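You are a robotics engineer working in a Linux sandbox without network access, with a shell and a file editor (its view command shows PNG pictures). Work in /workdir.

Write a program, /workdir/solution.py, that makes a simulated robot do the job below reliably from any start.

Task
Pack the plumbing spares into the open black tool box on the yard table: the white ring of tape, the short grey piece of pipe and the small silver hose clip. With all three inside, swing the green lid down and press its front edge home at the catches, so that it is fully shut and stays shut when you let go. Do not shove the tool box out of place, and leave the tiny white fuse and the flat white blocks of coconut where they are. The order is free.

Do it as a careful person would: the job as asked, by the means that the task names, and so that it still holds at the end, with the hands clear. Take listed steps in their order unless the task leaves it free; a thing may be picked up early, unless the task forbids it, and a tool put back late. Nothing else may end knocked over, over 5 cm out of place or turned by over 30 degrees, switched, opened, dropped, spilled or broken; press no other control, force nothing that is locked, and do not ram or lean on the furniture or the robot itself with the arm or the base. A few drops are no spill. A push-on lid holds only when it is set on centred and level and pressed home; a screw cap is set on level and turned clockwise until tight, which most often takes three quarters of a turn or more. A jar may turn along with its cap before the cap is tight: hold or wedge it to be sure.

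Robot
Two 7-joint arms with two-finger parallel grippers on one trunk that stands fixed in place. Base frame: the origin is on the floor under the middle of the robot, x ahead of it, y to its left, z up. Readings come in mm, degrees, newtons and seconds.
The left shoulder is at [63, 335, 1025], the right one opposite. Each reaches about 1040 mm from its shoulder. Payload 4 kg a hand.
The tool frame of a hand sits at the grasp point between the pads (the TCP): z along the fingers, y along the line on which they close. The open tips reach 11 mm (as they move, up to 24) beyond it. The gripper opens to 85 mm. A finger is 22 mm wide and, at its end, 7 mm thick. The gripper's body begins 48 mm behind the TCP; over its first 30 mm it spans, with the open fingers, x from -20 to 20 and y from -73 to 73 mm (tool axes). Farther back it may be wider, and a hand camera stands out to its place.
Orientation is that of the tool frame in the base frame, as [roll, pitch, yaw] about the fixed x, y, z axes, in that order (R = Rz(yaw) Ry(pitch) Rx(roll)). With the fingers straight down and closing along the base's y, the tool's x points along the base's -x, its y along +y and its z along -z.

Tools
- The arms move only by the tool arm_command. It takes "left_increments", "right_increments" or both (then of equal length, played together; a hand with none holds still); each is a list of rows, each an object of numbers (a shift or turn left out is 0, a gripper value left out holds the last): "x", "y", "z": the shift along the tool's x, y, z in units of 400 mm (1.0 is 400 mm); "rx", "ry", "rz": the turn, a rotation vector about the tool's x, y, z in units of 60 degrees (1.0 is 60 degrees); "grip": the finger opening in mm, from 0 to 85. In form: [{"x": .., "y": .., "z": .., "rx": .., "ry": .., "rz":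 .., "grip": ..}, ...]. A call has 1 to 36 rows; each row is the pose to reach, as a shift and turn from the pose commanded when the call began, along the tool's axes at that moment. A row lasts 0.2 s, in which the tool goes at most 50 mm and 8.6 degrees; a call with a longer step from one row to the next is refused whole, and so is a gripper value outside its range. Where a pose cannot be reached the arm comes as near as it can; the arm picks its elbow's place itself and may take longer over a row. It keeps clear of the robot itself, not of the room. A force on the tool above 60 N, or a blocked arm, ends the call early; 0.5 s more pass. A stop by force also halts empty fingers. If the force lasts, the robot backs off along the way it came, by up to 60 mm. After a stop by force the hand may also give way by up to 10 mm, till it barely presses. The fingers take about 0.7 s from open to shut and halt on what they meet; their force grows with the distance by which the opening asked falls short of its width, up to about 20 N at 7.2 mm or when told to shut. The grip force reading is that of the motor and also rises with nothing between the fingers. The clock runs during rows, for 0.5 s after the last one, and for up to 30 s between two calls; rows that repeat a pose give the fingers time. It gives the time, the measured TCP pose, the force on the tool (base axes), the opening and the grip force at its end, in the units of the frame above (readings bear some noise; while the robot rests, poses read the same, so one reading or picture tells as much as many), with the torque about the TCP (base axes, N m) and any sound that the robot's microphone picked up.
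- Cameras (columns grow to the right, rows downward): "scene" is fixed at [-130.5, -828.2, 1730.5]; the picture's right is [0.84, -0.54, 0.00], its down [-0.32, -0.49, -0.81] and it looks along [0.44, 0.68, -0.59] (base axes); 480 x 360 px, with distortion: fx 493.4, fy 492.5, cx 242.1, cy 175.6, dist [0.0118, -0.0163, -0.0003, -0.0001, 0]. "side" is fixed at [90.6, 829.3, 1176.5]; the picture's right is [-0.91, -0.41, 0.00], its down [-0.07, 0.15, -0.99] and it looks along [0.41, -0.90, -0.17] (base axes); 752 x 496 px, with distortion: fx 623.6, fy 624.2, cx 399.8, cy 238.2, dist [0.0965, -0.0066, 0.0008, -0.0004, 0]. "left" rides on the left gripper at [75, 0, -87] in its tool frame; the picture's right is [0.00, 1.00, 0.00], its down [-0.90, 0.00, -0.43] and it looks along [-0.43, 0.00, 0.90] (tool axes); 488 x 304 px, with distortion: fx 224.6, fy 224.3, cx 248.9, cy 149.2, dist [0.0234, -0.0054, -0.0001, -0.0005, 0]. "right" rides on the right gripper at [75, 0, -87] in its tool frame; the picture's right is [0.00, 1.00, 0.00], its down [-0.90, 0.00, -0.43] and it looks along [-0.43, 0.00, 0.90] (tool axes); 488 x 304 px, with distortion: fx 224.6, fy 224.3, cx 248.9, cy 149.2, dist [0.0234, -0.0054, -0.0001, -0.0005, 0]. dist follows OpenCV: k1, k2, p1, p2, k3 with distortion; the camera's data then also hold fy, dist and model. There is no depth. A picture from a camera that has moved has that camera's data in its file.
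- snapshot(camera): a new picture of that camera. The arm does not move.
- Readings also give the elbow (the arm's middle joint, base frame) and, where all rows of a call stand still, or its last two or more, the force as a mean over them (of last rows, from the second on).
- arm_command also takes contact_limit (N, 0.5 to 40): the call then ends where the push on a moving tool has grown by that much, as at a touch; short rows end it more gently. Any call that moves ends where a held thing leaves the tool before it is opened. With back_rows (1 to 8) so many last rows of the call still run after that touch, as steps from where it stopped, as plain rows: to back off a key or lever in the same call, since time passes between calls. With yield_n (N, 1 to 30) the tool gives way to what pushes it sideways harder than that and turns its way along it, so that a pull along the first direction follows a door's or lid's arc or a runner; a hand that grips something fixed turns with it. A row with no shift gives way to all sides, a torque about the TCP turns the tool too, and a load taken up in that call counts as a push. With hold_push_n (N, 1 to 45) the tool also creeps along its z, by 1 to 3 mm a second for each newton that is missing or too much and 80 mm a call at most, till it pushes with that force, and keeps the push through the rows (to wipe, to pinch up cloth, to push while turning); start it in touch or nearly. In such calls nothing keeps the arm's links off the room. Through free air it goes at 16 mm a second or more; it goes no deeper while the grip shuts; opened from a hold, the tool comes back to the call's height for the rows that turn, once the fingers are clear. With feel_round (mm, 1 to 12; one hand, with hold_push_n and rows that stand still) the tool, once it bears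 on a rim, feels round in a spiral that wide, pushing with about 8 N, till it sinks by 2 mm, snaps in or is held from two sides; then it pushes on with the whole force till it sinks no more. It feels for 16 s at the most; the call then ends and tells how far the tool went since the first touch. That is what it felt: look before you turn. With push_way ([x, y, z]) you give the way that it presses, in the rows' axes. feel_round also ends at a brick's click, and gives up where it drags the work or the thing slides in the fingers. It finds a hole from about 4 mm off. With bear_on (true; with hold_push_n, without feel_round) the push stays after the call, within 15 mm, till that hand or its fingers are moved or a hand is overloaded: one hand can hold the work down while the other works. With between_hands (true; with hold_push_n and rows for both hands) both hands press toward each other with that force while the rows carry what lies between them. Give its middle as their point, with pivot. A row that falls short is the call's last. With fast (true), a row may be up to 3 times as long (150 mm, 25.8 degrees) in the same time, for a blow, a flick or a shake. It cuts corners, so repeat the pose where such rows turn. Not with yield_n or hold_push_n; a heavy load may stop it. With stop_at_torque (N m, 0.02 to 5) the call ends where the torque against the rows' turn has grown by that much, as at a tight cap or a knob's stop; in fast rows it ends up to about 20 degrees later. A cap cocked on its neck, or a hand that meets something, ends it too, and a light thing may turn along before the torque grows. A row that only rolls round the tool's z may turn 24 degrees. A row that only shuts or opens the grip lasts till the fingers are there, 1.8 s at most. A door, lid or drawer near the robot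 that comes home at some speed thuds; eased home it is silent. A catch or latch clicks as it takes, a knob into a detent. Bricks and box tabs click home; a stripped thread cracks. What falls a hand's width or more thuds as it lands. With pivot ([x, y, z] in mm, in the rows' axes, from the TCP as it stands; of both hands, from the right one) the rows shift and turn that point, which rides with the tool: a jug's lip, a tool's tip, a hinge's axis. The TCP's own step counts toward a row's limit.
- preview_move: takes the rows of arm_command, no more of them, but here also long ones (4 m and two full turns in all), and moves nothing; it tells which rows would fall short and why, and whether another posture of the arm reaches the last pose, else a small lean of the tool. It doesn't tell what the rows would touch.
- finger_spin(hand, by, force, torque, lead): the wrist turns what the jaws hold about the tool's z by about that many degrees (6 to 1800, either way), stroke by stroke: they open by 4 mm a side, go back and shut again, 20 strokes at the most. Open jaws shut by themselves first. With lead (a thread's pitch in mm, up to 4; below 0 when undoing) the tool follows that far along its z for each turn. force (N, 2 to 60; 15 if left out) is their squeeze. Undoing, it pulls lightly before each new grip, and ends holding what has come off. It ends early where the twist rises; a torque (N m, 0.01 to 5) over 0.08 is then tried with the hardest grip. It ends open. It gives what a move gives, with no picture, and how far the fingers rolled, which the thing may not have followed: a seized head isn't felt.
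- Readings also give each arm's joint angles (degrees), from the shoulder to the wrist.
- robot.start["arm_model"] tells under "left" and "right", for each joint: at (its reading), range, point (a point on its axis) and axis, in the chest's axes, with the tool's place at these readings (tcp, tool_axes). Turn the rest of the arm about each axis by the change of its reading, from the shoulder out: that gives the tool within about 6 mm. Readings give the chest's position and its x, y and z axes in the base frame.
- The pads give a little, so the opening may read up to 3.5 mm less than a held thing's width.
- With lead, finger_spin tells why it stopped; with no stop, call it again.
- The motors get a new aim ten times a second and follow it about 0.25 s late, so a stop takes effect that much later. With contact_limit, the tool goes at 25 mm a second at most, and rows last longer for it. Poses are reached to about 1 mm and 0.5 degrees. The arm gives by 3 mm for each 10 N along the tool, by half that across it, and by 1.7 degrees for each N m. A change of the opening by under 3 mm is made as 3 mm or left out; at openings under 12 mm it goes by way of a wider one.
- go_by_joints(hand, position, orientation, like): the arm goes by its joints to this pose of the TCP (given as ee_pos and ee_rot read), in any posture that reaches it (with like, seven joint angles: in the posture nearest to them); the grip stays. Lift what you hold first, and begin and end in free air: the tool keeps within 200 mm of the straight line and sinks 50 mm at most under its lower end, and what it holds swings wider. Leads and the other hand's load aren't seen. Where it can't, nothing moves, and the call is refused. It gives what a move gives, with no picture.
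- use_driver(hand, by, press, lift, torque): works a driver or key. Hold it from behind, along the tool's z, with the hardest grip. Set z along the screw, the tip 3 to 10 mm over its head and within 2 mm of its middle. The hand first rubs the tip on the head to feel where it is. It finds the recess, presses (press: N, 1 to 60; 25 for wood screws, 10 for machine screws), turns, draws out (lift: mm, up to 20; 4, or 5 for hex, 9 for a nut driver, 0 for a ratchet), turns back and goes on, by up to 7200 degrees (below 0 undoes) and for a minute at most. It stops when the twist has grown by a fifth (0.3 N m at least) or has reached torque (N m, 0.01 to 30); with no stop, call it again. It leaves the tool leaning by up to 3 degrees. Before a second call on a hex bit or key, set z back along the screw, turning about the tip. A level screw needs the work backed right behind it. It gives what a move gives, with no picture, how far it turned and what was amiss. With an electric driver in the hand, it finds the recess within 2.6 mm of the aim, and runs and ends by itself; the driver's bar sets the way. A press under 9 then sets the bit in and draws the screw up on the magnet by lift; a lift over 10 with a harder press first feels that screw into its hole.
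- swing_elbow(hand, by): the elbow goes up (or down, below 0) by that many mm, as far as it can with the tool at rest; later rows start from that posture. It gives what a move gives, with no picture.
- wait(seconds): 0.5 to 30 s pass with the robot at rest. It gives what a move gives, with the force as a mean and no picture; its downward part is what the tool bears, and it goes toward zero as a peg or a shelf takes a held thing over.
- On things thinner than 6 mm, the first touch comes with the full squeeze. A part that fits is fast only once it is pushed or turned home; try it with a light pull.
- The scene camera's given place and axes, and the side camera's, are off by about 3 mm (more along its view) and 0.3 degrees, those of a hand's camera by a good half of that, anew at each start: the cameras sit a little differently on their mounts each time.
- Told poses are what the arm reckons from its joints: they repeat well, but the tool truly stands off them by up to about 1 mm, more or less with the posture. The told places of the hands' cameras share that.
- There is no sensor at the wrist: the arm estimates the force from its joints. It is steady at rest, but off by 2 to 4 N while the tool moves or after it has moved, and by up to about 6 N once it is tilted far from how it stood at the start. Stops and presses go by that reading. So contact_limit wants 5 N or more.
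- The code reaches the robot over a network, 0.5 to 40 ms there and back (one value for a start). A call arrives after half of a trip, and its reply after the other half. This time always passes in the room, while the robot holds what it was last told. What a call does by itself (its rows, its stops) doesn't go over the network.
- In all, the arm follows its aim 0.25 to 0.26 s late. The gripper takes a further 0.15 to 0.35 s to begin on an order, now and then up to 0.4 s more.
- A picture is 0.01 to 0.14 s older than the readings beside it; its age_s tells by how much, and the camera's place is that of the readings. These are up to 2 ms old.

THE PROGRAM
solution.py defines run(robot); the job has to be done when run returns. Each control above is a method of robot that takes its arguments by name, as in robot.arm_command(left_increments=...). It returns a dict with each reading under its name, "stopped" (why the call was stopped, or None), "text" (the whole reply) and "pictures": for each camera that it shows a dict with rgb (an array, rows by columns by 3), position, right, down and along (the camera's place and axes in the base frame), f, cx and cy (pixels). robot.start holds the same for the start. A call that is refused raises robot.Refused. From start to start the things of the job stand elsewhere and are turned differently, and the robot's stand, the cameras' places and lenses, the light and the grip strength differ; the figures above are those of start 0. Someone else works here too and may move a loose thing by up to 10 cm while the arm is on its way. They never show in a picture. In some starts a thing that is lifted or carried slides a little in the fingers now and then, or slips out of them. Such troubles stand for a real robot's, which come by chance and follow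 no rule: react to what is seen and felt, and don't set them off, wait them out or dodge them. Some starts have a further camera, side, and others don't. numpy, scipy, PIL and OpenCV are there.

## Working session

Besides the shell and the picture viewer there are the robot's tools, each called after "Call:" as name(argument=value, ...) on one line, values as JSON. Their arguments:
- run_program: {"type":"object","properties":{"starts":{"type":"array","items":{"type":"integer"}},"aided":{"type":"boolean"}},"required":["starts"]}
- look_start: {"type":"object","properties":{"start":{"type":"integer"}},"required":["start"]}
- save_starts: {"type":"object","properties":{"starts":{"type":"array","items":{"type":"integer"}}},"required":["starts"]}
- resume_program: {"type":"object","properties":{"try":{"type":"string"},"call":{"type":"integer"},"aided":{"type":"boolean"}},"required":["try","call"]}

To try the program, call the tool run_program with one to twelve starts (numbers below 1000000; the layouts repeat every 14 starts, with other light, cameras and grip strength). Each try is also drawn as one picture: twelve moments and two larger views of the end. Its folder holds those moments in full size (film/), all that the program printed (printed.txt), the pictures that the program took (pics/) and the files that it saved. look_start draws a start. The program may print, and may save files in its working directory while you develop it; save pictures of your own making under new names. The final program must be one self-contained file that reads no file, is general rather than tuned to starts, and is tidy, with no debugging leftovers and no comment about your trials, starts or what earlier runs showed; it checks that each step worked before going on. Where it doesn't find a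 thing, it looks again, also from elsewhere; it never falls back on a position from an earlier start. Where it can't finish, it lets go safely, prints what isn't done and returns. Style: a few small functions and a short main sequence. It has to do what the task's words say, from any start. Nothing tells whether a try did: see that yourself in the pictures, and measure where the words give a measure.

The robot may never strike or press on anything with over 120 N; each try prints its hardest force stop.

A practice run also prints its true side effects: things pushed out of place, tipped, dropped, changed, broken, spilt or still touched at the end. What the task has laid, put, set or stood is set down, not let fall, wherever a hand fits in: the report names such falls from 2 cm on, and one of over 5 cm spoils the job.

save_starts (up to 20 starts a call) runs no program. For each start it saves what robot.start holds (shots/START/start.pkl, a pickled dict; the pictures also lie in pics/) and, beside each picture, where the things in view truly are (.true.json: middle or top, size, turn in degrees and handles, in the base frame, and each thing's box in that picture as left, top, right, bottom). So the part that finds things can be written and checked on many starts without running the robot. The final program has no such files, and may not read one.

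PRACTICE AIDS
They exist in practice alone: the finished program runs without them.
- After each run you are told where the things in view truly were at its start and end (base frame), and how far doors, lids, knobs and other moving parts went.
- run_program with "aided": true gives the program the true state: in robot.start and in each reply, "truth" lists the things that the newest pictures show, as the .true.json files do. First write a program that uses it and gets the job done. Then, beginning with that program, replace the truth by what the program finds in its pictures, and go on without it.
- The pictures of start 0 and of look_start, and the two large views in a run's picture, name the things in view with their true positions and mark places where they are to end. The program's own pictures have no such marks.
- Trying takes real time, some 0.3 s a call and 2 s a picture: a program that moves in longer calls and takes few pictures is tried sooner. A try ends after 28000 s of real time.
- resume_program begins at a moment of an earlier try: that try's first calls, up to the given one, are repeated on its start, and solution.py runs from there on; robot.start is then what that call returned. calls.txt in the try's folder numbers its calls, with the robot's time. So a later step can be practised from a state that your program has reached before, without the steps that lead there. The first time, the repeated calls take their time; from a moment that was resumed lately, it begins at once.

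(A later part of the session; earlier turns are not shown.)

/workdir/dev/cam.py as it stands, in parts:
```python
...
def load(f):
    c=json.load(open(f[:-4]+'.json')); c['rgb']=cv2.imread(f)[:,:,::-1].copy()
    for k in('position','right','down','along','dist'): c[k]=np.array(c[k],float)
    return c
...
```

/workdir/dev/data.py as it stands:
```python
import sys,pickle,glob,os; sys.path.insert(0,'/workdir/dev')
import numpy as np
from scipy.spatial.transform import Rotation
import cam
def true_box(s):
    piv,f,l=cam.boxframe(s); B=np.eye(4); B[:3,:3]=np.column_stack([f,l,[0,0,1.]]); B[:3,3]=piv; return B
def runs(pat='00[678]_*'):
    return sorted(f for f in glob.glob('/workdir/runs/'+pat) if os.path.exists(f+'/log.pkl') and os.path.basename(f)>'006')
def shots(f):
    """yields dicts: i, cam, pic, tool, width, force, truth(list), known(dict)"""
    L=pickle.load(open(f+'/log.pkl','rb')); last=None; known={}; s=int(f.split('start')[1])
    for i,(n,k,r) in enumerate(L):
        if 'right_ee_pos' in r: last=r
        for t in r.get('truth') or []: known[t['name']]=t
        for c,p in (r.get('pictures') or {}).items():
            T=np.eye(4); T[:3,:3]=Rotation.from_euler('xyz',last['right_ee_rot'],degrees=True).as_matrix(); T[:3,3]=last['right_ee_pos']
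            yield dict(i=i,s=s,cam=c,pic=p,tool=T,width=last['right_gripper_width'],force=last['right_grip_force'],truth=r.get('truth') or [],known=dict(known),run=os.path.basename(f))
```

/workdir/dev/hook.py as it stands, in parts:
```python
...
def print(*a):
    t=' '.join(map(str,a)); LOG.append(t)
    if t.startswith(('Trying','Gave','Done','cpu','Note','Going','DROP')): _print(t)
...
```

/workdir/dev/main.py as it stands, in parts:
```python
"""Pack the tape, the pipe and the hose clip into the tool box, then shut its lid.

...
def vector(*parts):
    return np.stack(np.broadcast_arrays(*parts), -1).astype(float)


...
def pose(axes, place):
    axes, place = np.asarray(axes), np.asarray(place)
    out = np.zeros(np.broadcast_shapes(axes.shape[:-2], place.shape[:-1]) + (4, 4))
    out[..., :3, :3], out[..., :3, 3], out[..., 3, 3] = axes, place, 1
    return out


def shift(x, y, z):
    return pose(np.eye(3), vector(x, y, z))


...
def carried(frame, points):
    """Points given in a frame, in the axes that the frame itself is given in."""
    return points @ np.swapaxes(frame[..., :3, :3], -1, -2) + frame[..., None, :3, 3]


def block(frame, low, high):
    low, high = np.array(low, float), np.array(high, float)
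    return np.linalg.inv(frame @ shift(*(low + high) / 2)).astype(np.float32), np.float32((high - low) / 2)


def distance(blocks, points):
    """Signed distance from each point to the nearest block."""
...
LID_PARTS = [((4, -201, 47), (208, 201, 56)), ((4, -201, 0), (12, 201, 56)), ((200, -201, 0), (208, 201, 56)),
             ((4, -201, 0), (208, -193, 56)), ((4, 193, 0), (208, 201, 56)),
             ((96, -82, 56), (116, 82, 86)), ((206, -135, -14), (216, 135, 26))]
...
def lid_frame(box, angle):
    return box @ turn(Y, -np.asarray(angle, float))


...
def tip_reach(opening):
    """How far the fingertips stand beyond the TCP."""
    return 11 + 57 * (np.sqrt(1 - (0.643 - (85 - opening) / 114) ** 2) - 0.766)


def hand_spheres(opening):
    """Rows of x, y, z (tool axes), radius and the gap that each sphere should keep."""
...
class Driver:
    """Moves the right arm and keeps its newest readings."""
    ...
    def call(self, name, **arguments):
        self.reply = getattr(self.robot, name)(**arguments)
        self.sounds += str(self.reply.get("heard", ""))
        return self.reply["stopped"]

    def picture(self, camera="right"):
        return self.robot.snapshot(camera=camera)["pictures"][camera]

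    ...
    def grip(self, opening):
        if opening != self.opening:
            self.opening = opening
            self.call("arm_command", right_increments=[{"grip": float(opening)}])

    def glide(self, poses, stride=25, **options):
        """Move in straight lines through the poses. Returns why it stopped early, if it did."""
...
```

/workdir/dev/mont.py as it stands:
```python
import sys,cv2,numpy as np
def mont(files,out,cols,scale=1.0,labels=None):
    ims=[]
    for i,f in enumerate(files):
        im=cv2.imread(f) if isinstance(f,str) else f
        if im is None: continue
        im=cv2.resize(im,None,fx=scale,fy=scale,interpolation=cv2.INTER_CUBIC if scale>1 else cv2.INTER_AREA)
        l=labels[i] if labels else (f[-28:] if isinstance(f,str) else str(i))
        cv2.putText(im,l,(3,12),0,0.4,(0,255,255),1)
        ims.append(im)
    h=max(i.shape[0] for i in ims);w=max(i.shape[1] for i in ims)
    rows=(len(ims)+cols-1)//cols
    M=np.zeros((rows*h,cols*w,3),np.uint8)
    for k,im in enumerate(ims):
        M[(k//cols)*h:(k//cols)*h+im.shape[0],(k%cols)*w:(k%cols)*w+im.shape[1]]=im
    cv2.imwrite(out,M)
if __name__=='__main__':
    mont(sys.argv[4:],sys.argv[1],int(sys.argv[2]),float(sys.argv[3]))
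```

```bash
cd /workdir/runs; cut -c1-200 017_start56/dev.txt | sed -n 14,50p; echo; tail -42 017_start54/dev.txt | cut -c1-220; echo; tail -22 017_start55/dev.txt | cut -c1-220
```

```text
[50]   see p 0.87 (456,33) e2 | h 0.66 (454,-21) e3
    plan cost 5.1 2s n1
[55]   see p 0.77 (457,34) e2 | h 0.50 (457,-19) e2
[60]   see p 0.84 (455,33) e2 | h 0.69 (455,-19) e2
[65]   see t 0.94 (685,-33) e1
[71]   see t 0.94 (685,-33) e1
[73]   low t 0.89 (685,-33) e2
[77] picked w 46.4 z 719.7 tilt 0
[92]   see t 0.95 (692,-10) e2
[97]   see p 0.85 (456,33) e2 | h 0.61 (455,-19) e2
[103]   see p 0.86 (457,34) e1 | h 0.63 (454,-19) e2
[105]   low p -0.39 (447,26) e77
Trying again: the pipe is no longer under the fingers.
[113]   see p 0.83 (517,-8) e1 | h 0.63 (455,-19) e1
    plan cost 8.0 6s n6
[119]   see h 0.66 (457,-20) e2
[119]   low p 0.31 (524,-7) e7
Trying again: the pipe is not where it seemed to be.
[126]   see p 0.87 (517,-8) e1 | h 0.65 (455,-19) e1
    plan cost 8.0 6s n6
[132]   see h 0.63 (456,-20) e2
[132]   low p 0.36 (524,-7) e7
Trying again: the pipe is not where it seemed to be.
[139]   see p 0.83 (517,-8) e1 | h 0.72 (455,-19) e2
    plan cost 7.9 6s n6
[145]   see h 0.56 (463,-20) e7
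[145]   low p 0.37 (523,-8) e6
Trying again: the pipe is not where it seemed to be.
[152]   see p 0.84 (517,-8) e1 | h 0.71 (455,-19) e2
    plan cost 8.0 6s n6
[158]   see h 0.61 (456,-20) e2
[158]   low p 0.40 (525,-7) e8
Trying again: the pipe is not where it seemed to be.
[165]   see p 0.85 (516,-8) e1 | h 0.67 (456,-20) e2
    plan cost 7.9 6s n6
[171]   see h 0.52 (456,-21) e3
[171]   low p 0.36 (523,-7) e6

[85]   see p 0.85 (488,-7) e3 | h 0.67 (469,130) e4
[91]   see p 0.85 (488,-7) e3 | h 0.66 (470,130) e5
[93]   low p 0.85 (488,-6) e3
  [98] 160s arm_c [496.1, -4.5, 840.3] F [0.1, -0.2, 1.8] w 51.3  {'heard': 'thud'}
DROP pipe [496.2  -4.5 840.3]
[99] picked w 0.0 z 719.7 tilt 5
Trying again: the pipe did not get down into the box.
[106]   see p 0.84 (495,-7) e3 | h 0.71 (469,130) e4
[112]   see p 0.85 (496,-7) e3 | h 0.67 (470,130) e5
[114]   low p 0.84 (496,-7) e3
[118] picked w 27.3 z 719.7 tilt 4
[133]   see t 0.93 (695,99) e2 | p 0.74 (682,40) e4
[138]   see h 0.82 (467,130) e3
[144]   see h 0.81 (465,129) e3
[146]   low h 0.79 (465,130) e3
[150] picked w 21.6 z 719.7 tilt 4
  [154] 264s arm_c [624.8, 80.2, 901.7] F [-0.4, -1.1, 0.7] w 46.8  {'heard': 'thud'}
DROP hose clip [624.8  80.2 901.6]
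Trying again: the arm was stopped on its way: the held thing left the tool.
[162]   see t 0.94 (695,98) e3 | p 0.70 (682,38) e5 | h 0.89 (617,69) e2
    plan cost 6.1 6s n6
Trying again: there is no clear way there.
[170]   see t 0.95 (694,99) e2 | p 0.75 (681,37) e4 | h 0.88 (616,70) e2
    plan cost 7.2 6s n6
Trying again: there is no clear way there.
[178]   see t 0.95 (694,99) e2 | p 0.75 (681,38) e4 | h 0.88 (616,70) e1
    plan cost 7.1 6s n6
Trying again: there is no clear way there.
[186]   see t 0.94 (694,99) e2 | p 0.73 (681,37) e4 | h 0.88 (616,69) e2
    plan cost 8.1 6s n6
Trying again: there is no clear way there.
[194]   see t 0.95 (694,99) e2 | p 0.74 (680,37) e4 | h 0.88 (616,70) e2
Note: the hose clip fell into the box and could not be picked up again.
[194] refit [-0.8  4.2 -0.3 -0.5]
   REFUSED go_by_joints it found no way there; nothing moved {'position': [820.0, -125.0, 975.0], 'orientation': [65.0, 68.0, 132.0], 'like': [-20.0, 80.0, -34.0, 56.0, -80.0, 66.0, -64.0]}
[202] refit [-1.8  4.  -0.3 -0.4]
[204] refit [-1.7  4.1 -0.3 -0.4]
[209] refit [-2.4  4.4 -0.3 -0.5]
[211] refit [-2.5  4.5 -0.3 -0.6]
[216] refit [-3.1  4.1 -0.3 -0.6]
Gave up, as the lid did not come down. Not done: shutting the lid.
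cpu 114 s, robot 408 s

[107] picked w 39.7 z 719.5 tilt 36
[122]   see t 0.86 (728,237) e3 | pL 0.70 (701,107) e5
[127]   see h 0.83 (457,142) e4
[133]   see h 0.73 (459,146) e4
[135]   low h 0.81 (457,145) e2
[139] picked w 21.6 z 719.5 tilt 4
  [141] 261s arm_c [540.1, 90.9, 879.1] F [0.2, 0.1, 1.1] w 46.7  {'heard': 'thud'}
DROP hose clip [540.1  90.9 879.1]
Trying again: the arm was stopped on its way: the held thing left the tool.
[149]   see pL 0.60 (696,106) e3 | h 0.83 (550,108) e3
    plan cost 5.3 6s n6
[155]   see h 0.43 (551,108) e4
[157]   low h 0.58 (548,107) e3
[161] picked w 21.6 z 719.5 tilt 20
[176]   see t 0.88 (729,237) e3 | pL 0.72 (701,107) e4 | h 0.68 (693,180) e1
[176] refit [ 0.6  3.9 -0.5  0.2]
[182] refit [ 0.8  3.9 -0.5  0. ]
  [184] 348s arm_c [599.5, -1.1, 893.2] F [-1.1, 4.6, 0.7] w 76.5  {'heard': 'click'}
[195] pressed 14 True click
[202] pressed 14 True click
Done: all three spares are in the box, and its lid is latched.
cpu 70 s, robot 381 s
```

```bash
cd /workdir/dev; cat > t_log.py <<'E'
import pickle,sys,numpy as np
L=pickle.load(open('/workdir/runs/%s/log.pkl'%sys.argv[1],'rb'))
for i,(n,k,r) in enumerate(L):
    if int(sys.argv[2])<=i<=int(sys.argv[3]):
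        tb=[t for t in r.get('truth') or [] if t['name'] in('tool box','tool box lid')]
        print(i,n[:8],len(k.get('right_increments',[])),k.get('contact_limit',''),r.get('right_ee_pos',''),r.get('right_ee_rot',''),'F',r.get('right_ft_force',''),np.round(r.get('right_joint angles',[])).astype(int).tolist(),str(r.get('stopped'))[:60],[(t['centre'],t.get('now',t.get('yaw'))) for t in tb][:1])
E
python t_log.py 017_start54 194 216; python t_log.py 017_start55 176 186; python - <<'E'
from data import *
last=None
for x in shots('/workdir/runs/017_start55'):
    c=x['known']['tool box']['centre']
    if last is None or np.abs(np.subtract(c,last)).max()>0.5: print(x['i'],c); last=c
E
```

```text
194 snapshot 0    F  [] None [([684.0, 143.0, 781.0], -90.0)]
195 arm_comm 1  [648.9, 36.3, 908.4] [178.4, -9.9, 140.4] F [1.1, 1.7, 1.2] [29, 68, 15, 16, -24, 99, 114] None [([684.0, 143.0, 781.0], -90.0)]
196 go_by_jo 0  [672.9, 7.8, 922.1] [-178.5, -20.5, 111.1] F [-0.1, 1.1, -0.2] [21, 67, 7, 18, -27, 97, 91] None [([684.0, 143.0, 781.0], -90.0)]
197 go_by_jo 0  [695.5, -21.3, 946.7] [-166.3, -28.2, 79.1] F [-0.7, -0.9, 2.5] [13, 66, 0, 21, -31, 94, 68] None [([684.0, 143.0, 781.0], -90.0)]
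198 go_by_jo 0  [728.3, -46.3, 967.3] [-123.9, -16.6, 18.2] F [-3.8, 0.3, 2.2] [-2, 70, -20, 30, -39, 86, 26] None [([684.0, 143.0, 781.0], -90.0)]
199 go_by_jo 0  [745.6, -62.2, 967.1] [-110.2, 11.6, -2.6] F [-3.4, 0.4, 3.9] [-8, 72, -23, 38, -50, 80, 2] None [([684.0, 143.0, 781.0], -90.0)]
200 go_by_jo 0  [772.5, -92.0, 967.2] [-103.5, 45.1, -16.9] F [-5.3, 0.1, 1.6] [-13, 73, -23, 46, -62, 75, -22] None [([684.0, 143.0, 781.0], -90.0)]
201 arm_comm 12  [820.6, -126.3, 973.1] [64.0, 68.2, 131.7] F [-3.6, 1.8, 2.0] [-19, 79, -30, 56, -83, 68, -64] None [([684.0, 143.0, 781.0], -90.0)]
202 snapshot 0    F  [] None [([684.0, 143.0, 781.0], -90.0)]
203 arm_comm 13 8 [849.8, -59.2, 985.3] [65.0, 68.6, 132.4] F [-5.8, -2.0, 2.8] [-11, 80, -31, 48, -84, 62, -67] stopped in row 13 (right hand): the force on the tool change [([684.0, 143.0, 781.0], -90.0)]
204 arm_comm 3  [821.9, -124.9, 976.0] [64.5, 68.1, 132.5] F [-4.0, -1.0, 3.2] [-18, 79, -31, 55, -82, 68, -65] None [([684.0, 143.0, 781.0], -90.0)]
205 go_by_jo 0  [821.1, -125.3, 973.8] [64.5, 68.1, 132.5] F [-4.6, -0.9, 3.4] [-18, 79, -31, 55, -82, 68, -64] None [([684.0, 143.0, 781.0], -90.0)]
206 go_by_jo 0  [821.2, -125.6, 973.4] [64.5, 68.2, 132.4] F [-4.5, -1.0, 3.2] [-18, 79, -31, 55, -82, 68, -64] None [([684.0, 143.0, 781.0], -90.0)]
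207 go_by_jo 0  [821.3, -125.6, 973.2] [64.5, 68.1, 132.5] F [-4.6, -1.0, 3.1] [-18, 79, -31, 55, -82, 68, -64] None [([684.0, 143.0, 781.0], -90.0)]
208 go_by_jo 0  [821.2, -125.4, 972.1] [64.5, 68.1, 132.4] F [-5.1, -0.9, 3.6] [-18, 80, -31, 55, -82, 68, -64] None [([684.0, 143.0, 781.0], -90.0)]
209 snapshot 0    F  [] None [([684.0, 143.0, 781.0], -90.0)]
210 arm_comm 13 8 [849.4, -61.1, 983.9] [63.4, 68.4, 131.4] F [-6.3, 1.8, 2.9] [-11, 81, -32, 47, -84, 63, -68] stopped in row 13 (right hand): the force on the tool change [([684.0, 143.0, 781.0], -90.0)]
211 arm_comm 3  [821.1, -125.2, 972.4] [64.0, 68.6, 131.7] F [-4.4, 2.3, 1.1] [-19, 80, -31, 56, -82, 67, -64] None [([684.0, 143.0, 781.0], -90.0)]
212 go_by_jo 0  [821.1, -126.1, 972.5] [63.9, 68.6, 131.6] F [-4.2, 2.2, 1.6] [-19, 80, -31, 56, -82, 67, -64] None [([684.0, 143.0, 781.0], -90.0)]
213 go_by_jo 0  [821.1, -126.0, 973.8] [63.2, 68.1, 131.0] F [-4.2, 0.9, 0.8] [-19, 80, -32, 56, -82, 67, -64] None [([684.0, 143.0, 781.0], -90.0)]
214 go_by_jo 0  [821.2, -126.0, 974.7] [63.2, 68.2, 131.0] F [-3.6, 0.8, 0.3] [-19, 80, -32, 56, -82, 67, -64] None [([684.0, 143.0, 781.0], -90.0)]
215 go_by_jo 0  [822.2, -126.0, 975.0] [62.6, 67.7, 129.9] F [-3.7, -0.3, 2.6] [-18, 79, -30, 56, -84, 68, -63] None [([684.0, 143.0, 781.0], -90.0)]
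216 snapshot 0    F  [] None [([684.0, 143.0, 781.0], -90.0)]
176 snapshot 0    F  [] None [([670.0, 193.0, 781.0], -90.0)]
177 arm_comm 1  [682.5, 126.1, 914.6] [164.7, 4.4, 176.3] F [1.4, -0.9, 1.1] [39, 70, 56, 18, 116, -89, -28] None [([670.0, 193.0, 781.0], -90.0)]
178 go_by_jo 0  [716.6, 65.1, 928.1] [149.4, -23.4, 150.4] F [-1.9, 3.6, -0.1] [26, 69, 45, 27, 101, -89, -43] None [([670.0, 193.0, 781.0], -90.0)]
179 go_by_jo 0  [767.8, -37.5, 978.0] [141.1, -44.4, 136.2] F [0.0, 4.0, 1.8] [12, 68, 37, 33, 90, -91, -51] None [([670.0, 193.0, 781.0], -90.0)]
180 go_by_jo 0  [795.7, -55.3, 970.9] [135.1, -63.6, 127.9] F [-0.6, 4.6, -0.2] [8, 70, 29, 44, 80, -87, -53] None [([670.0, 193.0, 781.0], -90.0)]
181 go_by_jo 0  [805.2, -74.3, 961.2] [-81.4, -73.1, -29.2] F [-1.9, 6.1, 0.9] [3, 72, 14, 60, 66, -85, -66] None [([670.0, 193.0, 781.0], -90.0)]
182 snapshot 0    F  [] None [([670.0, 193.0, 781.0], -90.0)]
183 arm_comm 13 8 [833.1, 0.4, 965.1] [-82.8, -72.9, -27.8] F [-2.4, 1.6, 0.5] [8, 75, 12, 50, 64, -77, -71] None [([670.0, 193.0, 781.0], -90.0)]
184 arm_comm 34  [599.5, -1.1, 893.2] [108.7, -2.7, 176.1] F [-1.1, 4.6, 0.7] [22, 60, 30, 90, 80, -91, 51] None [([667.0, 203.0, 781.0], -90.0)]
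185 arm_comm 16  [600.5, -60.0, 892.6] [108.9, -3.3, 176.1] F [-2.7, 4.5, 0.6] [16, 61, 32, 90, 84, -96, 52] None [([667.0, 203.0, 781.0], -90.0)]
186 snapshot 0    F  [] None [([667.0, 203.0, 781.0], -90.0)]
0 [670.0, 193.0, 781.0]
186 [667.0, 203.0, 781.0]
```

```bash
cd /workdir/dev; cat > t_fork.py <<'E'
from t_sp import *
import pickle
for f in runs(sys.argv[1]):
    L=pickle.load(open(f+'/log.pkl','rb')); s=int(f.split('start')[1]); known={}
    for i,(n,k,r) in enumerate(L):
        if n=='arm_command' and k.get('contact_limit')==8:
            box=true_box(s%14); T=pose(Rotation.from_euler('xyz',r['right_ee_rot'],degrees=True).as_matrix(),r['right_ee_pos'])
            loc=np.linalg.inv(lid_frame(box,105))@T; H=hand_spheres(76)
            tips=carried(loc,vector([-11,11]*2,np.repeat([-38,38],2),tip_reach(76))); side=-np.sign(box[1,1])
            outer=tips[np.argsort(-tips[:,2])[:2]]; inner=tips[np.argsort(tips[:,2])[:2]]
            g=distance([block(lid_frame(box,105),*p) for p in LID_PARTS],carried(T,H[:,:3]))-H[:,3]
            b0=np.array(known['tool box']['centre']); b1=next((t['centre'] for t in L[min(i+2,len(L)-1)][2].get('truth',[]) if t['name']=='tool box'),None)
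            prev=[q for _,_,q in L[:i] if 'right_ft_force' in q][-1]
            print(f[-11:],'STOP' if r['stopped'] else '    ','hold %.0f'%loc[0,3],'fwd',loc[:3,2],'bite',(200-side*outer[:,1]).round(),(200-side*inner[:,1]).round(),'z',outer[:,2].round(),inner[:,2].round(),'gap %.1f #%d'%(g.min(),g.argmin()),'dF',np.subtract(r['right_ft_force'],prev['right_ft_force']).round(),'moved',b1 and (b1-b0)[:2])
        for t in r.get('truth') or []: known[t['name']]=t
E
python t_fork.py '01[2367]*'
```

```text
/012_start1      hold 147 fwd [ 0.35 -0.88  0.32] bite [16.  7.] [30. 38.] z [61. 61.] [-11. -11.] gap 0.4 #17 dF [-0. -2.  0.] moved [-1. -1.]
/012_start2      hold 177 fwd [-0.09  0.93  0.36] bite [12. 14.] [41. 39.] z [67. 67.] [-4. -4.] gap 5.8 #1 dF [-1. -1. -0.] moved [ 1. -1.]
/012_start3      hold 174 fwd [-0.24  0.9   0.36] bite [4. 9.] [36. 30.] z [63. 63.] [-8. -8.] gap 3.3 #17 dF [ 0. -1.  2.] moved [ 0. -1.]
/012_start5      hold 176 fwd [-0.08  0.93  0.36] bite [14. 16.] [43. 41.] z [67. 67.] [-4. -4.] gap 5.8 #17 dF [-1.  1.  2.] moved [ 0. -1.]
/012_start6      hold 175 fwd [-0.31 -0.92  0.24] bite [ 4. 11.] [28. 21.] z [64. 64.] [-10. -10.] gap 5.0 #14 dF [1. 1. 0.] moved [-1.  0.]
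/012_start7      hold 178 fwd [0.16 0.98 0.14] bite [12. 16.] [26. 22.] z [62. 62.] [-14. -14.] gap 3.6 #4 dF [ 0. -3.  1.] moved [ 0. -1.]
/012_start8      hold 178 fwd [ 0.15  0.97 -0.17] bite [24. 27.] [15. 12.] z [58. 58.] [-17. -17.] gap 2.2 #13 dF [-1. -1.  1.] moved [0. 0.]
013_start10      hold 138 fwd [ 0.19 -0.92  0.35] bite [4. 9.] [34. 30.] z [66. 66.] [-6. -6.] gap 6.0 #17 dF [-2. -0. -1.] moved [ 0. -1.]
013_start11      hold 180 fwd [-0.4  -0.91 -0.03] bite [ 7. 16.] [14.  5.] z [59. 59.] [-17. -17.] gap 2.7 #3 dF [ 0.  1. -1.] moved [-1. -1.]
013_start13      hold 96 fwd [-0.3  -0.89  0.35] bite [ 5. 13.] [38. 31.] z [65. 64.] [-7. -7.] gap 3.5 #4 dF [-2. -1. -2.] moved [-3.  0.]
013_start16      hold 179 fwd [0.08 0.93 0.35] bite [15. 13.] [39. 41.] z [63. 63.] [-9. -8.] gap 1.7 #1 dF [-0. -1.  0.] moved [ 0. -1.]
013_start26      hold 142 fwd [ 0.31 -0.89  0.33] bite [1. 8.] [32. 25.] z [60. 60.] [-12. -12.] gap 2.8 #16 dF [ 1. -1. -1.] moved [-2. -1.]
013_start38      hold 139 fwd [ 0.18 -0.92  0.34] bite [ 8. 12.] [38. 34.] z [66. 66.] [-5. -5.] gap 5.4 #17 dF [ 1. -1. -1.] moved [-1. -1.]
013_start39      hold 181 fwd [-0.5  -0.87 -0.01] bite [ 5. 16.] [15.  4.] z [60. 60.] [-16. -16.] gap 3.9 #3 dF [-1.  1. -1.] moved [-1. -1.]
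/013_start9      hold 176 fwd [-0.07  0.93  0.35] bite [14. 13.] [39. 41.] z [67. 67.] [-5. -5.] gap 5.4 #14 dF [ 0. -2.  1.] moved [ 0. -1.]
016_start46      hold 178 fwd [ 0.07  0.97 -0.23] bite [25. 26.] [9. 7.] z [59. 59.] [-15. -15.] gap 3.9 #3 dF [-2. -2.  0.] moved [ 1. -1.]
016_start47      hold 180 fwd [0.15 0.92 0.35] bite [ 8. 11.] [38. 34.] z [67. 67.] [-4. -4.] gap 6.1 #14 dF [ 1. -1.  1.] moved [ 0. -1.]
016_start48      hold 178 fwd [ 0.09 -0.98  0.17] bite [11.  9.] [22. 24.] z [64. 64.] [-11. -11.] gap 6.0 #17 dF [-2.  0.  0.] moved [0. 0.]
017_start50      hold 179 fwd [ 0.2   0.95 -0.24] bite [31. 27.] [ 9. 14.] z [62. 62.] [-12. -12.] gap 6.7 #16 dF [-1.  0.  1.] moved [1. 0.]
017_start51      hold 182 fwd [0.25 0.91 0.34] bite [10. 16.] [40. 35.] z [67. 67.] [-4. -4.] gap 6.3 #3 dF [ 1.  0. -0.] moved [ 0. -2.]
017_start52      hold 115 fwd [-0.11 -0.93  0.34] bite [15. 12.] [38. 40.] z [64. 64.] [-7. -7.] gap 3.1 #17 dF [ 2. -1.  1.] moved [-2. -1.]
017_start53      hold 178 fwd [-0.09 -0.99 -0.14] bite [20. 18.] [ 7. 10.] z [60. 60.] [-15. -15.] gap 4.9 #0 dF [ 1. -1.  0.] moved [0. 0.]
017_start54 STOP hold 152 fwd [ 0.25 -0.9   0.35] bite [ 2. -4.] [22. 28.] z [62. 62.] [-9. -9.] gap 4.8 #16 dF [-2. -4.  1.] moved [0. 0.]
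017_start54 STOP hold 151 fwd [ 0.26 -0.9   0.34] bite [ 1. -6.] [19. 25.] z [62. 62.] [-10. -10.] gap 5.3 #16 dF [-1.  3. -1.] moved [0. 0.]
017_start54 STOP hold 154 fwd [ 0.26 -0.9   0.34] bite [-0. -6.] [19. 25.] z [61. 61.] [-10. -10.] gap 5.0 #16 dF [-2.  1.  1.] moved [0. 0.]
017_start55      hold 132 fwd [ 0.13 -0.93  0.34] bite [ 7. 10.] [35. 32.] z [64. 64.] [-7. -7.] gap 4.6 #1 dF [-0. -4. -0.] moved [-3. 10.]
017_start57      hold 142 fwd [ 0.32 -0.9   0.31] bite [14.  7.] [29. 36.] z [65. 65.] [-7. -7.] gap 4.7 #17 dF [ 0. -2.  1.] moved [-2. -2.]
```

View /workdir/runs/017_start54/film.png

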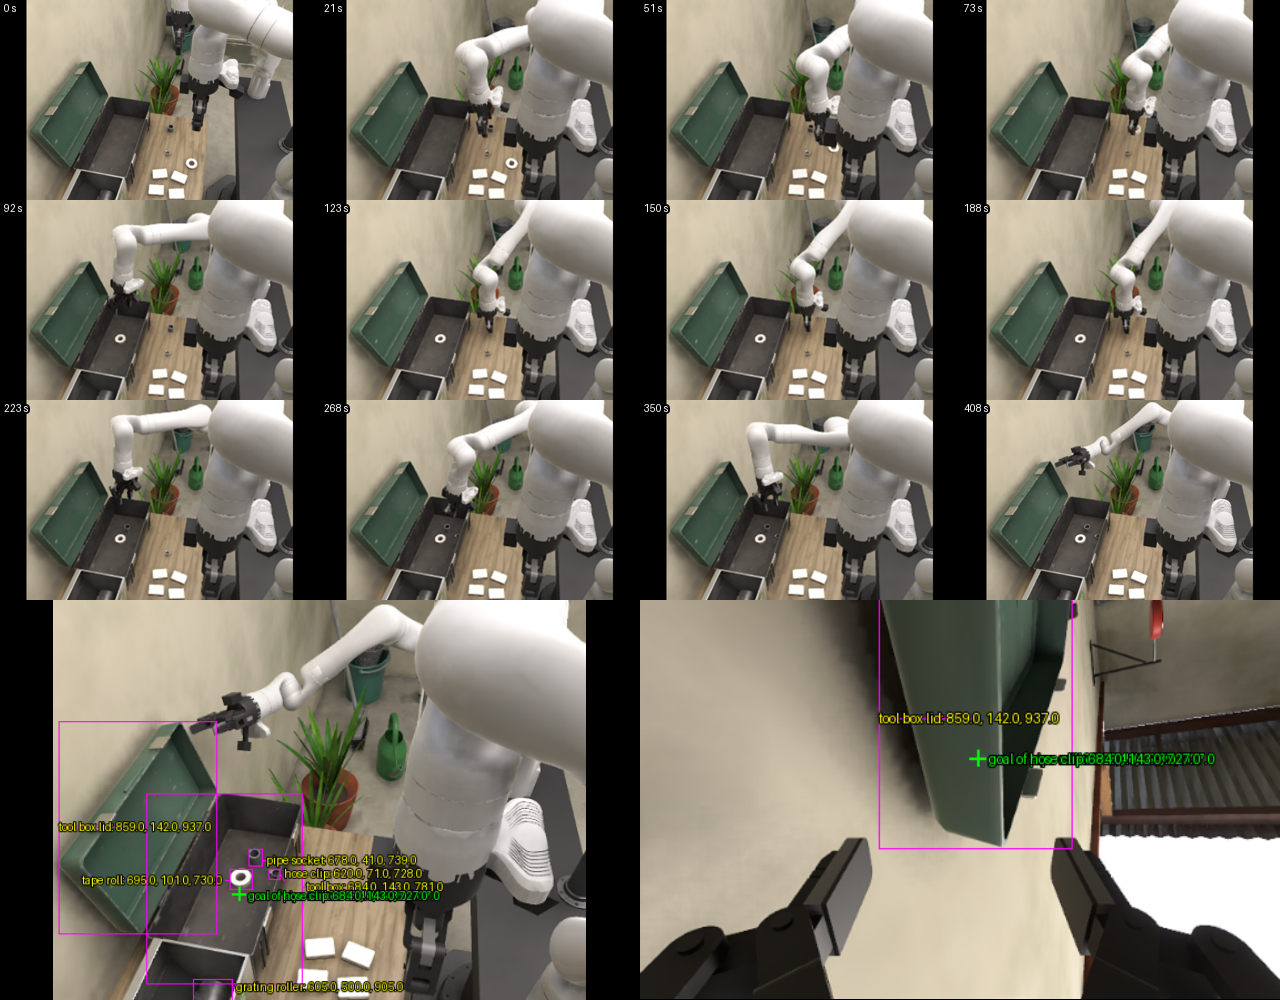

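```bash
cd /workdir/dev; cat wall.py | head -30; cat > t_fork2.py <<'E'
from t_sp import *
import pickle
for f in runs(sys.argv[1]):
    L=pickle.load(open(f+'/log.pkl','rb')); s=int(f.split('start')[1]); box=true_box(s%14)
    if box[0,0]>0: continue
    for i,(n,k,r) in enumerate(L):
        if n=='arm_command' and k.get('contact_limit')==8:
            T=pose(Rotation.from_euler('xyz',r['right_ee_rot'],degrees=True).as_matrix(),r['right_ee_pos']); H=hand_spheres(76)
            far=carried(T,H[:,:3])[:,0]+H[:,3]; lid=carried(lid_frame(box,105),vector(208,[-200,200],58))[:,0].max()
            print(f[-11:],s%14,'STOP' if r['stopped'] else '    ','lid far %.0f hand far %.0f #%d'%(lid,far.max(),far.argmax()),far[[2,5,6,7,8,9]].round(),far[[15,18,19,20,21,22]].round(),r['right_moment'],r['stopped'] or '')
E
python t_fork2.py '0*'
```

```text
import sys; sys.path.insert(0,'/workdir/dev')
from cam import *; from mont import mont
ims=[]
for s in (0,1,6,10,12,13,11,8):
    c=load(f'shots/{s}/pics/000_right.png')
    X,Y=np.meshgrid(np.arange(600,1100,2.),np.arange(-500,-1100,-4.))
    uv=project(c,np.stack([X,Y,0*X],-1)).astype(np.float32)
    im=cv2.remap(c['rgb'][:,:,::-1],uv[...,0],uv[...,1],1)
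    for x in range(600,1100,50): cv2.line(im,((x-600)//2,0),((x-600)//2,40),(0,0,255) if x%300==0 else (255,255,0),1)
    ims.append(im)
mont(ims,'view/b.png',4,1.5)
# hand
from scipy.spatial.transform import Rotation as Rot
ims=[]
for s,cn,h in [(14,'scene','left'),(3,'scene','left'),(6,'scene','left'),(10,'side','right'),(12,'scene','right')]:
    d=pickle.load(open(f'shots/{s}/start.pkl','rb')); c=d['pictures'][cn]
    p=np.array(d[h+'_ee_pos']); R=Rot.from_euler('xyz',d[h+'_ee_rot'],degrees=True).as_matrix()
    X,Z=np.meshgrid(np.arange(-120,140,.7),np.arange(-380,40,.7))
    uv=project(c,p+X[...,None]*R[:,0]+Z[...,None]*R[:,2]).astype(np.float32)
    im=cv2.remap(c['rgb'][:,:,::-1],uv[...,0],uv[...,1],2); im=(255*(im/255.)**.6).astype(np.uint8)
    for x in range(-100,140,50): cv2.line(im,(int((x+120)/.7),0),(int((x+120)/.7),900),(0,0,255) if x==0 else (255,255,0),1)
    for z in range(-350,40,50): cv2.line(im,(0,int((z+380)/.7)),(900,int((z+380)/.7)),(0,0,255) if z==0 else (255,255,0),1)
    ims.append(im); print(R.T@(c['position']-p))
mont(ims,'view/a.png',5)
a=cv2.imread('view/a.png');b=cv2.imread('view/b.png'); b=np.pad(b,((0,0),(0,a.shape[1]-b.shape[1]),(0,0))); cv2.imwrite('view/a.png',np.vstack([a,b]))
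/006_start1 1      lid far 904 hand far 574 #31 [551. 537. 551. 540. 545. 541.] [558. 544. 560. 549. 555. 551.] [0.08, -0.17, 0.02] 
/006_start1 1      lid far 904 hand far 512 #31 [449. 436. 451. 441. 451. 449.] [491. 478. 500. 489. 500. 504.] [0.03, -0.02, 0.12] 
/006_start1 1      lid far 904 hand far 433 #31 [393. 378. 397. 385. 394. 393.] [398. 383. 402. 390. 399. 399.] [0.1, -0.38, 0.1] 
/006_start1 1      lid far 904 hand far 901 #13 [819. 815. 813. 811. 810. 798.] [892. 888. 898. 895. 895. 894.] [0.31, -0.61, 0.1] 
006_start12 12      lid far 900 hand far 519 #31 [474. 460. 476. 465. 474. 471.] [492. 478. 497. 486. 495. 495.] [0.16, -0.05, 0.22] 
006_start12 12      lid far 900 hand far 405 #31 [363. 348. 367. 355. 365. 364.] [367. 352. 371. 359. 369. 370.] [-0.03, -0.15, 0.18] 
006_start12 12      lid far 900 hand far 580 #12 [494. 506. 509. 519. 523. 531.] [445. 457. 453. 462. 466. 467.] [0.26, -0.14, 0.21] 
006_start12 12      lid far 900 hand far 893 #9 [879. 882. 888. 891. 891. 893.] [801. 805. 799. 802. 801. 792.] [-0.38, 0.08, -0.22] 
/007_start6 6      lid far 872 hand far 446 #31 [380. 367. 384. 373. 385. 384.] [414. 400. 423. 412. 424. 429.] [0.02, -0.18, -0.29] 
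/007_start6 6      lid far 872 hand far 436 #31 [369. 354. 374. 363. 376. 378.] [389. 375. 398. 387. 400. 405.] [0.17, -0.1, -0.14] 
/007_start6 6      lid far 872 hand far 423 #31 [401. 389. 412. 403. 415. 422.] [348. 337. 351. 342. 354. 353.] [0.23, 0.1, -0.22] 
/007_start6 6      lid far 872 hand far 864 #22 [771. 767. 769. 766. 769. 761.] [850. 846. 859. 856. 861. 864.] [0.27, 0.04, -0.2] 
008_start10 10      lid far 936 hand far 605 #9 [591. 579. 600. 590. 600. 605.] [542. 530. 543. 533. 543. 540.] [-0.19, -0.26, -0.12] 
008_start10 10      lid far 936 hand far 566 #31 [521. 507. 531. 519. 533. 538.] [496. 482. 502. 490. 503. 505.] [-0.12, 0.22, -0.03] 
008_start10 10      lid far 936 hand far 583 #12 [537. 544. 551. 557. 562. 570.] [465. 472. 468. 474. 477. 475.] [-0.1, -0.01, 0.12] 
008_start10 10      lid far 936 hand far 928 #22 [844. 840. 840. 836. 838. 828.] [920. 916. 927. 924. 926. 928.] [-0.54, -0.02, 0.34] 
008_start11 11      lid far 892 hand far 488 #31 [423. 411. 425. 415. 425. 423.] [469. 457. 479. 469. 479. 484.] [-0.19, -0.01, 0.18] 
008_start11 11      lid far 892 hand far 445 #22 [366. 355. 369. 361. 372. 371.] [423. 412. 435. 426. 438. 445.] [-0.22, -0.05, 0.24] 
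008_start11 11      lid far 892 hand far 400 #31 [324. 312. 328. 318. 330. 330.] [372. 360. 384. 374. 386. 393.] [-0.03, -0.04, 0.21] 
008_start11 11      lid far 892 hand far 811 #22 [726. 722. 723. 719. 721. 712.] [802. 797. 810. 806. 809. 811.] [0.49, -0.31, 0.4] 
008_start13 13      lid far 886 hand far 473 #31 [413. 398. 418. 407. 419. 420.] [428. 414. 436. 424. 436. 440.] [-0.23, 0.01, -0.06] 
008_start13 13      lid far 886 hand far 521 #12 [490. 496. 503. 508. 512. 519.] [415. 422. 417. 423. 425. 421.] [-0.13, -0.01, -0.07] 
008_start13 13      lid far 886 hand far 557 #9 [541. 530. 551. 542. 552. 557.] [483. 472. 484. 475. 484. 481.] [-0.28, 0.05, -0.21] 
008_start13 13      lid far 886 hand far 880 #13 [798. 794. 793. 790. 790. 779.] [872. 868. 879. 876. 877. 878.] [0.07, 0.08, 0.17] 
008_start15 1      lid far 904 hand far 525 #31 [478. 463. 485. 473. 485. 488.] [468. 453. 474. 462. 474. 475.] [0.2, -0.34, -0.06] 
008_start15 1      lid far 904 hand far 457 #31 [387. 373. 392. 381. 393. 395.] [417. 403. 426. 415. 428. 434.] [-0.02, -0.01, -0.1] 
008_start15 1      lid far 904 hand far 637 #32 [545. 560. 552. 564. 562. 562.] [546. 561. 553. 565. 562. 562.] [-0.31, -0.09, -0.1] 
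008_start15 1      lid far 904 hand far 896 #13 [814. 810. 809. 806. 807. 797.] [889. 885. 896. 893. 895. 895.] [-0.25, 0.04, 0.4] 
008_start26 12      lid far 900 hand far 416 #31 [346. 333. 349. 339. 350. 349.] [390. 378. 401. 390. 402. 408.] [-0.18, -0.3, 0.07] 
008_start26 12      lid far 900 hand far 535 #9 [511. 501. 523. 516. 527. 535.] [445. 436. 447. 440. 450. 448.] [0.02, -0.35, -0.01] 
008_start26 12      lid far 900 hand far 530 #9 [507. 497. 519. 512. 522. 530.] [442. 433. 444. 437. 447. 445.] [0.13, -0.19, 0.06] 
008_start26 12      lid far 900 hand far 570 #9 [557. 545. 566. 556. 566. 570.] [506. 494. 507. 498. 507. 503.] [-0.03, -0.15, 0.01] 
008_start26 12      lid far 900 hand far 892 #9 [881. 885. 889. 892. 891. 892.] [805. 809. 801. 805. 803. 793.] [0.6, -0.46, 0.05] 
010_start34 6      lid far 872 hand far 413 #31 [349. 336. 350. 341. 350. 348.] [395. 383. 404. 395. 405. 410.] [-0.24, 0.2, 0.11] 
010_start34 6      lid far 872 hand far 537 #6 [531. 518. 537. 527. 535. 536.] [487. 475. 487. 477. 484. 479.] [0.03, 0.26, -0.06] 
010_start34 6      lid far 872 hand far 524 #31 [450. 437. 454. 444. 456. 457.] [489. 476. 500. 489. 502. 509.] [-0.05, 0.23, -0.02] 
010_start34 6      lid far 872 hand far 449 #31 [387. 373. 392. 380. 392. 392.] [409. 395. 417. 405. 418. 421.] [0.17, -0.01, -0.03] 
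010_start34 6      lid far 872 hand far 494 #31 [425. 411. 429. 418. 431. 431.] [456. 442. 466. 455. 467. 473.] [-0.02, 0.11, -0.06] 
010_start34 6      lid far 872 hand far 585 #32 [496. 511. 504. 516. 514. 514.] [489. 504. 496. 507. 505. 504.] [0.11, 0.3, 0.1] 
010_start34 6      lid far 872 hand far 517 #31 [462. 447. 469. 457. 470. 473.] [460. 445. 467. 455. 468. 471.] [-0.08, 0.39, 0.01] 
010_start34 6      lid far 872 hand far 408 #22 [326. 316. 328. 320. 329. 327.] [387. 377. 398. 390. 401. 408.] [-0.05, 0.29, 0.0] 
010_start34 6      lid far 872 hand far 738 #31 [716. 701. 717. 706. 713. 709.] [713. 699. 714. 703. 709. 706.] [0.2, 0.17, -0.06] 
010_start38 10      lid far 936 hand far 568 #31 [504. 490. 510. 498. 511. 513.] [520. 505. 528. 516. 529. 534.] [0.0, -0.13, 0.18] 
010_start38 10      lid far 936 hand far 536 #31 [474. 459. 480. 468. 481. 483.] [485. 470. 493. 481. 494. 498.] [-0.22, 0.07, 0.14] 
010_start38 10      lid far 936 hand far 545 #31 [515. 500. 521. 510. 520. 522.] [491. 476. 493. 482. 492. 491.] [-0.01, -0.13, -0.02] 
010_start38 10      lid far 936 hand far 605 #31 [543. 531. 545. 535. 544. 541.] [590. 577. 598. 588. 598. 602.] [-0.31, 0.17, -0.05] 
010_start38 10      lid far 936 hand far 585 #9 [558. 554. 571. 568. 577. 585.] [478. 474. 479. 476. 483. 480.] [-0.08, 0.01, -0.04] 
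010_start38 10      lid far 936 hand far 499 #31 [432. 417. 437. 425. 438. 439.] [457. 443. 466. 455. 468. 473.] [0.0, -0.07, 0.09] 
010_start38 10      lid far 936 hand far 586 #31 [537. 522. 544. 532. 544. 547.] [531. 516. 537. 525. 537. 538.] [0.04, -0.22, 0.07] 
010_start38 10      lid far 936 hand far 602 #31 [548. 533. 552. 540. 551. 551.] [564. 549. 570. 558. 570. 572.] [-0.12, 0.07, -0.11] 
010_start38 10      lid far 936 hand far 479 #31 [404. 392. 408. 398. 410. 409.] [453. 441. 464. 455. 467. 474.] [0.03, -0.02, -0.07] 
010_start38 10      lid far 936 hand far 569 #31 [552. 540. 562. 552. 563. 569.] [502. 490. 504. 494. 504. 502.] [0.08, 0.14, -0.02] 
010_start39 11      lid far 892 hand far 504 #31 [446. 432. 449. 438. 449. 448.] [471. 457. 478. 467. 478. 481.] [0.04, 0.0, 0.09] 
010_start39 11      lid far 892 hand far 445 #22 [366. 355. 369. 360. 372. 371.] [423. 412. 435. 426. 438. 445.] [-0.02, -0.18, 0.04] 
010_start39 11      lid far 892 hand far 490 #31 [424. 412. 426. 416. 426. 424.] [472. 460. 482. 472. 483. 488.] [0.03, 0.13, 0.03] 
010_start39 11      lid far 892 hand far 495 #31 [423. 409. 428. 417. 429. 431.] [456. 443. 466. 456. 469. 475.] [-0.08, 0.07, 0.05] 
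010_start39 11      lid far 892 hand far 512 #31 [465. 450. 470. 458. 469. 470.] [466. 451. 472. 460. 471. 471.] [0.08, 0.04, 0.17] 
010_start39 11      lid far 892 hand far 566 #32 [476. 491. 480. 492. 488. 484.] [494. 508. 500. 512. 508. 508.] [0.03, -0.2, 0.17] 
010_start39 11      lid far 892 hand far 447 #9 [424. 416. 437. 430. 440. 447.] [357. 348. 359. 352. 361. 359.] [-0.08, 0.04, 0.03] 
010_start39 11      lid far 892 hand far 456 #31 [389. 375. 393. 382. 393. 393.] [423. 409. 432. 421. 433. 438.] [0.15, 0.06, 0.01] 
010_start39 11      lid far 892 hand far 699 #31 [646. 631. 649. 638. 648. 648.] [661. 647. 668. 656. 667. 669.] [0.33, 0.14, 0.21] 
/012_start1 1      lid far 904 hand far 898 #13 [816. 812. 811. 808. 807. 796.] [889. 886. 896. 893. 893. 893.] [0.3, -0.58, 0.13] 
/012_start6 6      lid far 872 hand far 865 #22 [772. 768. 769. 766. 770. 762.] [850. 846. 860. 857. 862. 865.] [0.31, -0.04, -0.4] 
013_start10 10      lid far 936 hand far 932 #13 [850. 847. 845. 842. 842. 831.] [924. 920. 930. 927. 928. 928.] [-0.38, 0.17, 0.43] 
013_start11 11      lid far 892 hand far 826 #9 [800. 805. 813. 817. 820. 826.] [721. 726. 722. 726. 728. 723.] [0.52, -0.21, 0.33] 
013_start13 13      lid far 886 hand far 877 #9 [862. 865. 871. 874. 874. 877.] [784. 788. 781. 784. 783. 775.] [-0.1, 0.13, -0.14] 
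013_start26 12      lid far 900 hand far 892 #13 [810. 806. 805. 802. 801. 790.] [883. 880. 889. 886. 887. 886.] [0.74, -0.38, -0.16] 
013_start38 10      lid far 936 hand far 933 #13 [851. 847. 846. 843. 843. 832.] [925. 921. 932. 928. 930. 929.] [0.59, 0.27, 0.37] 
013_start39 11      lid far 892 hand far 829 #9 [801. 806. 814. 818. 822. 829.] [723. 728. 724. 728. 730. 725.] [-0.37, -0.05, -0.04] 
015_start41 13      lid far 886 hand far 884 #13 [802. 798. 796. 793. 793. 781.] [875. 871. 881. 878. 879. 878.] [-0.24, 0.12, -0.49] 
016_start48 6      lid far 872 hand far 864 #22 [773. 769. 770. 767. 770. 761.] [851. 847. 860. 857. 861. 864.] [0.04, -0.25, 0.16] 
017_start52 10      lid far 936 hand far 928 #22 [843. 839. 839. 836. 837. 828.] [919. 915. 927. 924. 926. 928.] [0.06, -0.28, 0.23] 
017_start53 11      lid far 892 hand far 831 #9 [805. 809. 818. 821. 825. 831.] [725. 729. 726. 729. 732. 727.] [-0.01, 0.07, 0.52] 
017_start54 12 STOP lid far 900 hand far 896 #13 [814. 811. 809. 806. 805. 794.] [887. 884. 893. 890. 891. 890.] [-0.25, 0.81, -1.0] stopped in row 13 (right hand): the force on the tool changed by as much as was asked; the commanded pose now lies on the row's line, as far along as the tool got
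017_start54 12 STOP lid far 900 hand far 896 #13 [814. 810. 808. 806. 805. 794.] [887. 884. 893. 891. 891. 891.] [-0.31, 0.97, -1.39] stopped in row 13 (right hand): the force on the tool changed by as much as was asked; the commanded pose now lies on the row's line, as far along as the tool got
017_start54 12 STOP lid far 900 hand far 896 #13 [814. 810. 809. 806. 805. 794.] [887. 884. 893. 890. 891. 890.] [-0.44, 0.82, -1.02] stopped in row 13 (right hand): the force on the tool changed by as much as was asked; the commanded pose now lies on the row's line, as far along as the tool got
017_start55 13      lid far 886 hand far 880 #3 [868. 872. 876. 879. 877. 878.] [794. 798. 790. 793. 790. 780.] [-0.03, -0.09, 0.06] 
017_start57 1      lid far 904 hand far 901 #13 [819. 815. 814. 811. 811. 799.] [893. 889. 899. 896. 897. 897.] [0.0, 0.15, 1.05] 
```

```bash
cd /workdir; sed -n 198,206p runs/017_start54/calls.txt | cut -c1-120; cat dev/main.py > solution.py; cat >> solution.py <<'E'

def run(robot):
    np.set_printoptions(precision=1,suppress=True,linewidth=200)
    d=Driver.__new__(Driver); d.robot=robot; d.sounds=''; d.opening=76
    d.call('wait',seconds=1)
    a=d.tool; b=pose(Rotation.from_euler('xyz',[65.0,68.6,132.4],degrees=True).as_matrix(),[849.8,-59.2,985.3])
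    for k in (-20,-12,-8,-5,-2,1,4,7):
        s=d.glide([b@shift(0,0,k)],stride=6); d.call('wait',seconds=0.6)
        print(k,d.reply['right_ee_pos'],d.reply['right_ft_force'],d.reply['right_moment'],d.width,s)
    d.picture(); d.picture('scene')
E
```

```text
198 373.9 s go_by_joints
199 375.9 s go_by_joints
200 377.8 s go_by_joints
201 380.7 s arm_command
202 380.7 s snapshot
203 385.5 s arm_command
204 386.6 s arm_command
205 389.2 s go_by_joints
206 390.0 s go_by_joints
```

Call:
resume_program(try="017_start54", call=202, aided=true)

```text
start 54: the program ran to its end; ended at 399 s after 19 calls; force stops 0; side effects: hose clip was dropped, not set down; hose clip was let fall 15 cm into its place; picture: runs/018_start54/film.png
truly, at the start (base frame, mm): tape roll middle [357.0, 164.0, 726.0], turned 40.0 degrees; tool box middle [684.0, 143.0, 781.0], turned -90.0 degrees; pipe socket middle [476.0, -3.0, 735.0], turned -156.0 degrees; hose clip middle [468.0, 130.0, 724.0], turned -52.0 degrees; tool box lid middle [859.0, 142.0, 937.0], turned to 105.0 degrees (shut 0.0, open 105.0); grating roller middle [605.0, 500.0, 905.0], turned to 0.0 degrees (shut 0.0, open 360.0); coconut piece middle [400.0, 308.0, 728.0], turned -167.0 degrees; coconut piece middle [400.0, 238.0, 728.0], turned 167.0 degrees
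truly, at the end (base frame, mm): tape roll middle [695.0, 101.0, 730.0], turned -18.0 degrees; tool box middle [684.0, 143.0, 781.0], turned -90.0 degrees; pipe socket middle [678.0, 41.0, 739.0], turned 64.0 degrees; hose clip middle [620.0, 71.0, 728.0], turned -10.0 degrees; tool box lid middle [859.0, 142.0, 937.0], turned to 105.0 degrees (shut 0.0, open 105.0); grating roller middle [605.0, 500.0, 905.0], turned to 0.0 degrees (shut 0.0, open 360.0)
truly, parts that move: tool box lid turns from 0 (shut) to 105 (open) degrees: 105 at the start, 105 to 105 on the way, 105 at the end; grating roller turns from 0 (shut) to 360 (open) degrees: 0 at the start, 0 to 0 on the way, 0 at the end
-20 [841.8, -77.3, 982.9] [-4.5, -0.3, 1.4] [-0.23, 0.78, -1.0] 76.5 None
-12 [844.9, -70.5, 983.3] [-4.6, -1.8, 2.2] [-0.38, 0.78, -0.91] 76.5 None
-8 [846.8, -66.0, 983.9] [-5.1, 0.3, 2.0] [-0.2, 0.89, -1.09] 76.5 None
-5 [847.3, -63.5, 984.8] [-5.4, 0.6, 2.1] [-0.34, 0.86, -1.0] 76.5 None
-2 [849.0, -61.5, 984.8] [-6.0, 1.2, 3.1] [-0.39, 0.84, -1.1] 76.5 None
1 [850.2, -58.7, 985.6] [-8.6, -0.7, 1.7] [-0.3, 0.91, -1.32] 75.9 None
4 [850.6, -58.1, 985.3] [-14.0, -3.5, 2.7] [-0.37, 0.98, -1.84] 75.9 None
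7 [851.3, -56.7, 985.5] [-22.2, -8.2, 3.7] [-0.63, 1.1, -2.52] 76.5 None
```

```bash
cd /workdir; cat dev/main.py > solution.py; cat >> solution.py <<'E'

def run(robot):
    import pickle
    np.set_printoptions(precision=1,suppress=True,linewidth=200)
    d=Driver.__new__(Driver); d.robot=robot; d.sounds=''; d.opening=76
    d.call('wait',seconds=0.5)
    rows=pickle.load(open('/workdir/runs/017_start55/log.pkl','rb'))[184][1]['right_increments']; T0=d.tool
    P=[T0@pose(Rotation.from_rotvec(np.array([r['rx'],r['ry'],r['rz']])*60,degrees=True).as_matrix(),np.array([r['x'],r['y'],r['z']])*400) for r in rows]
    for i in range(0,len(P),2):
        d.glide(P[i:i+2],stride=20); t={x['name']:x for x in robot.snapshot(camera='right')['truth']}
        print(i,d.reply['right_ee_pos'],d.reply['right_ft_force'],d.sounds,t.get('tool box',{}).get('centre'),t.get('tool box lid',{}).get('now'))
E
```

```text
(no output)
```

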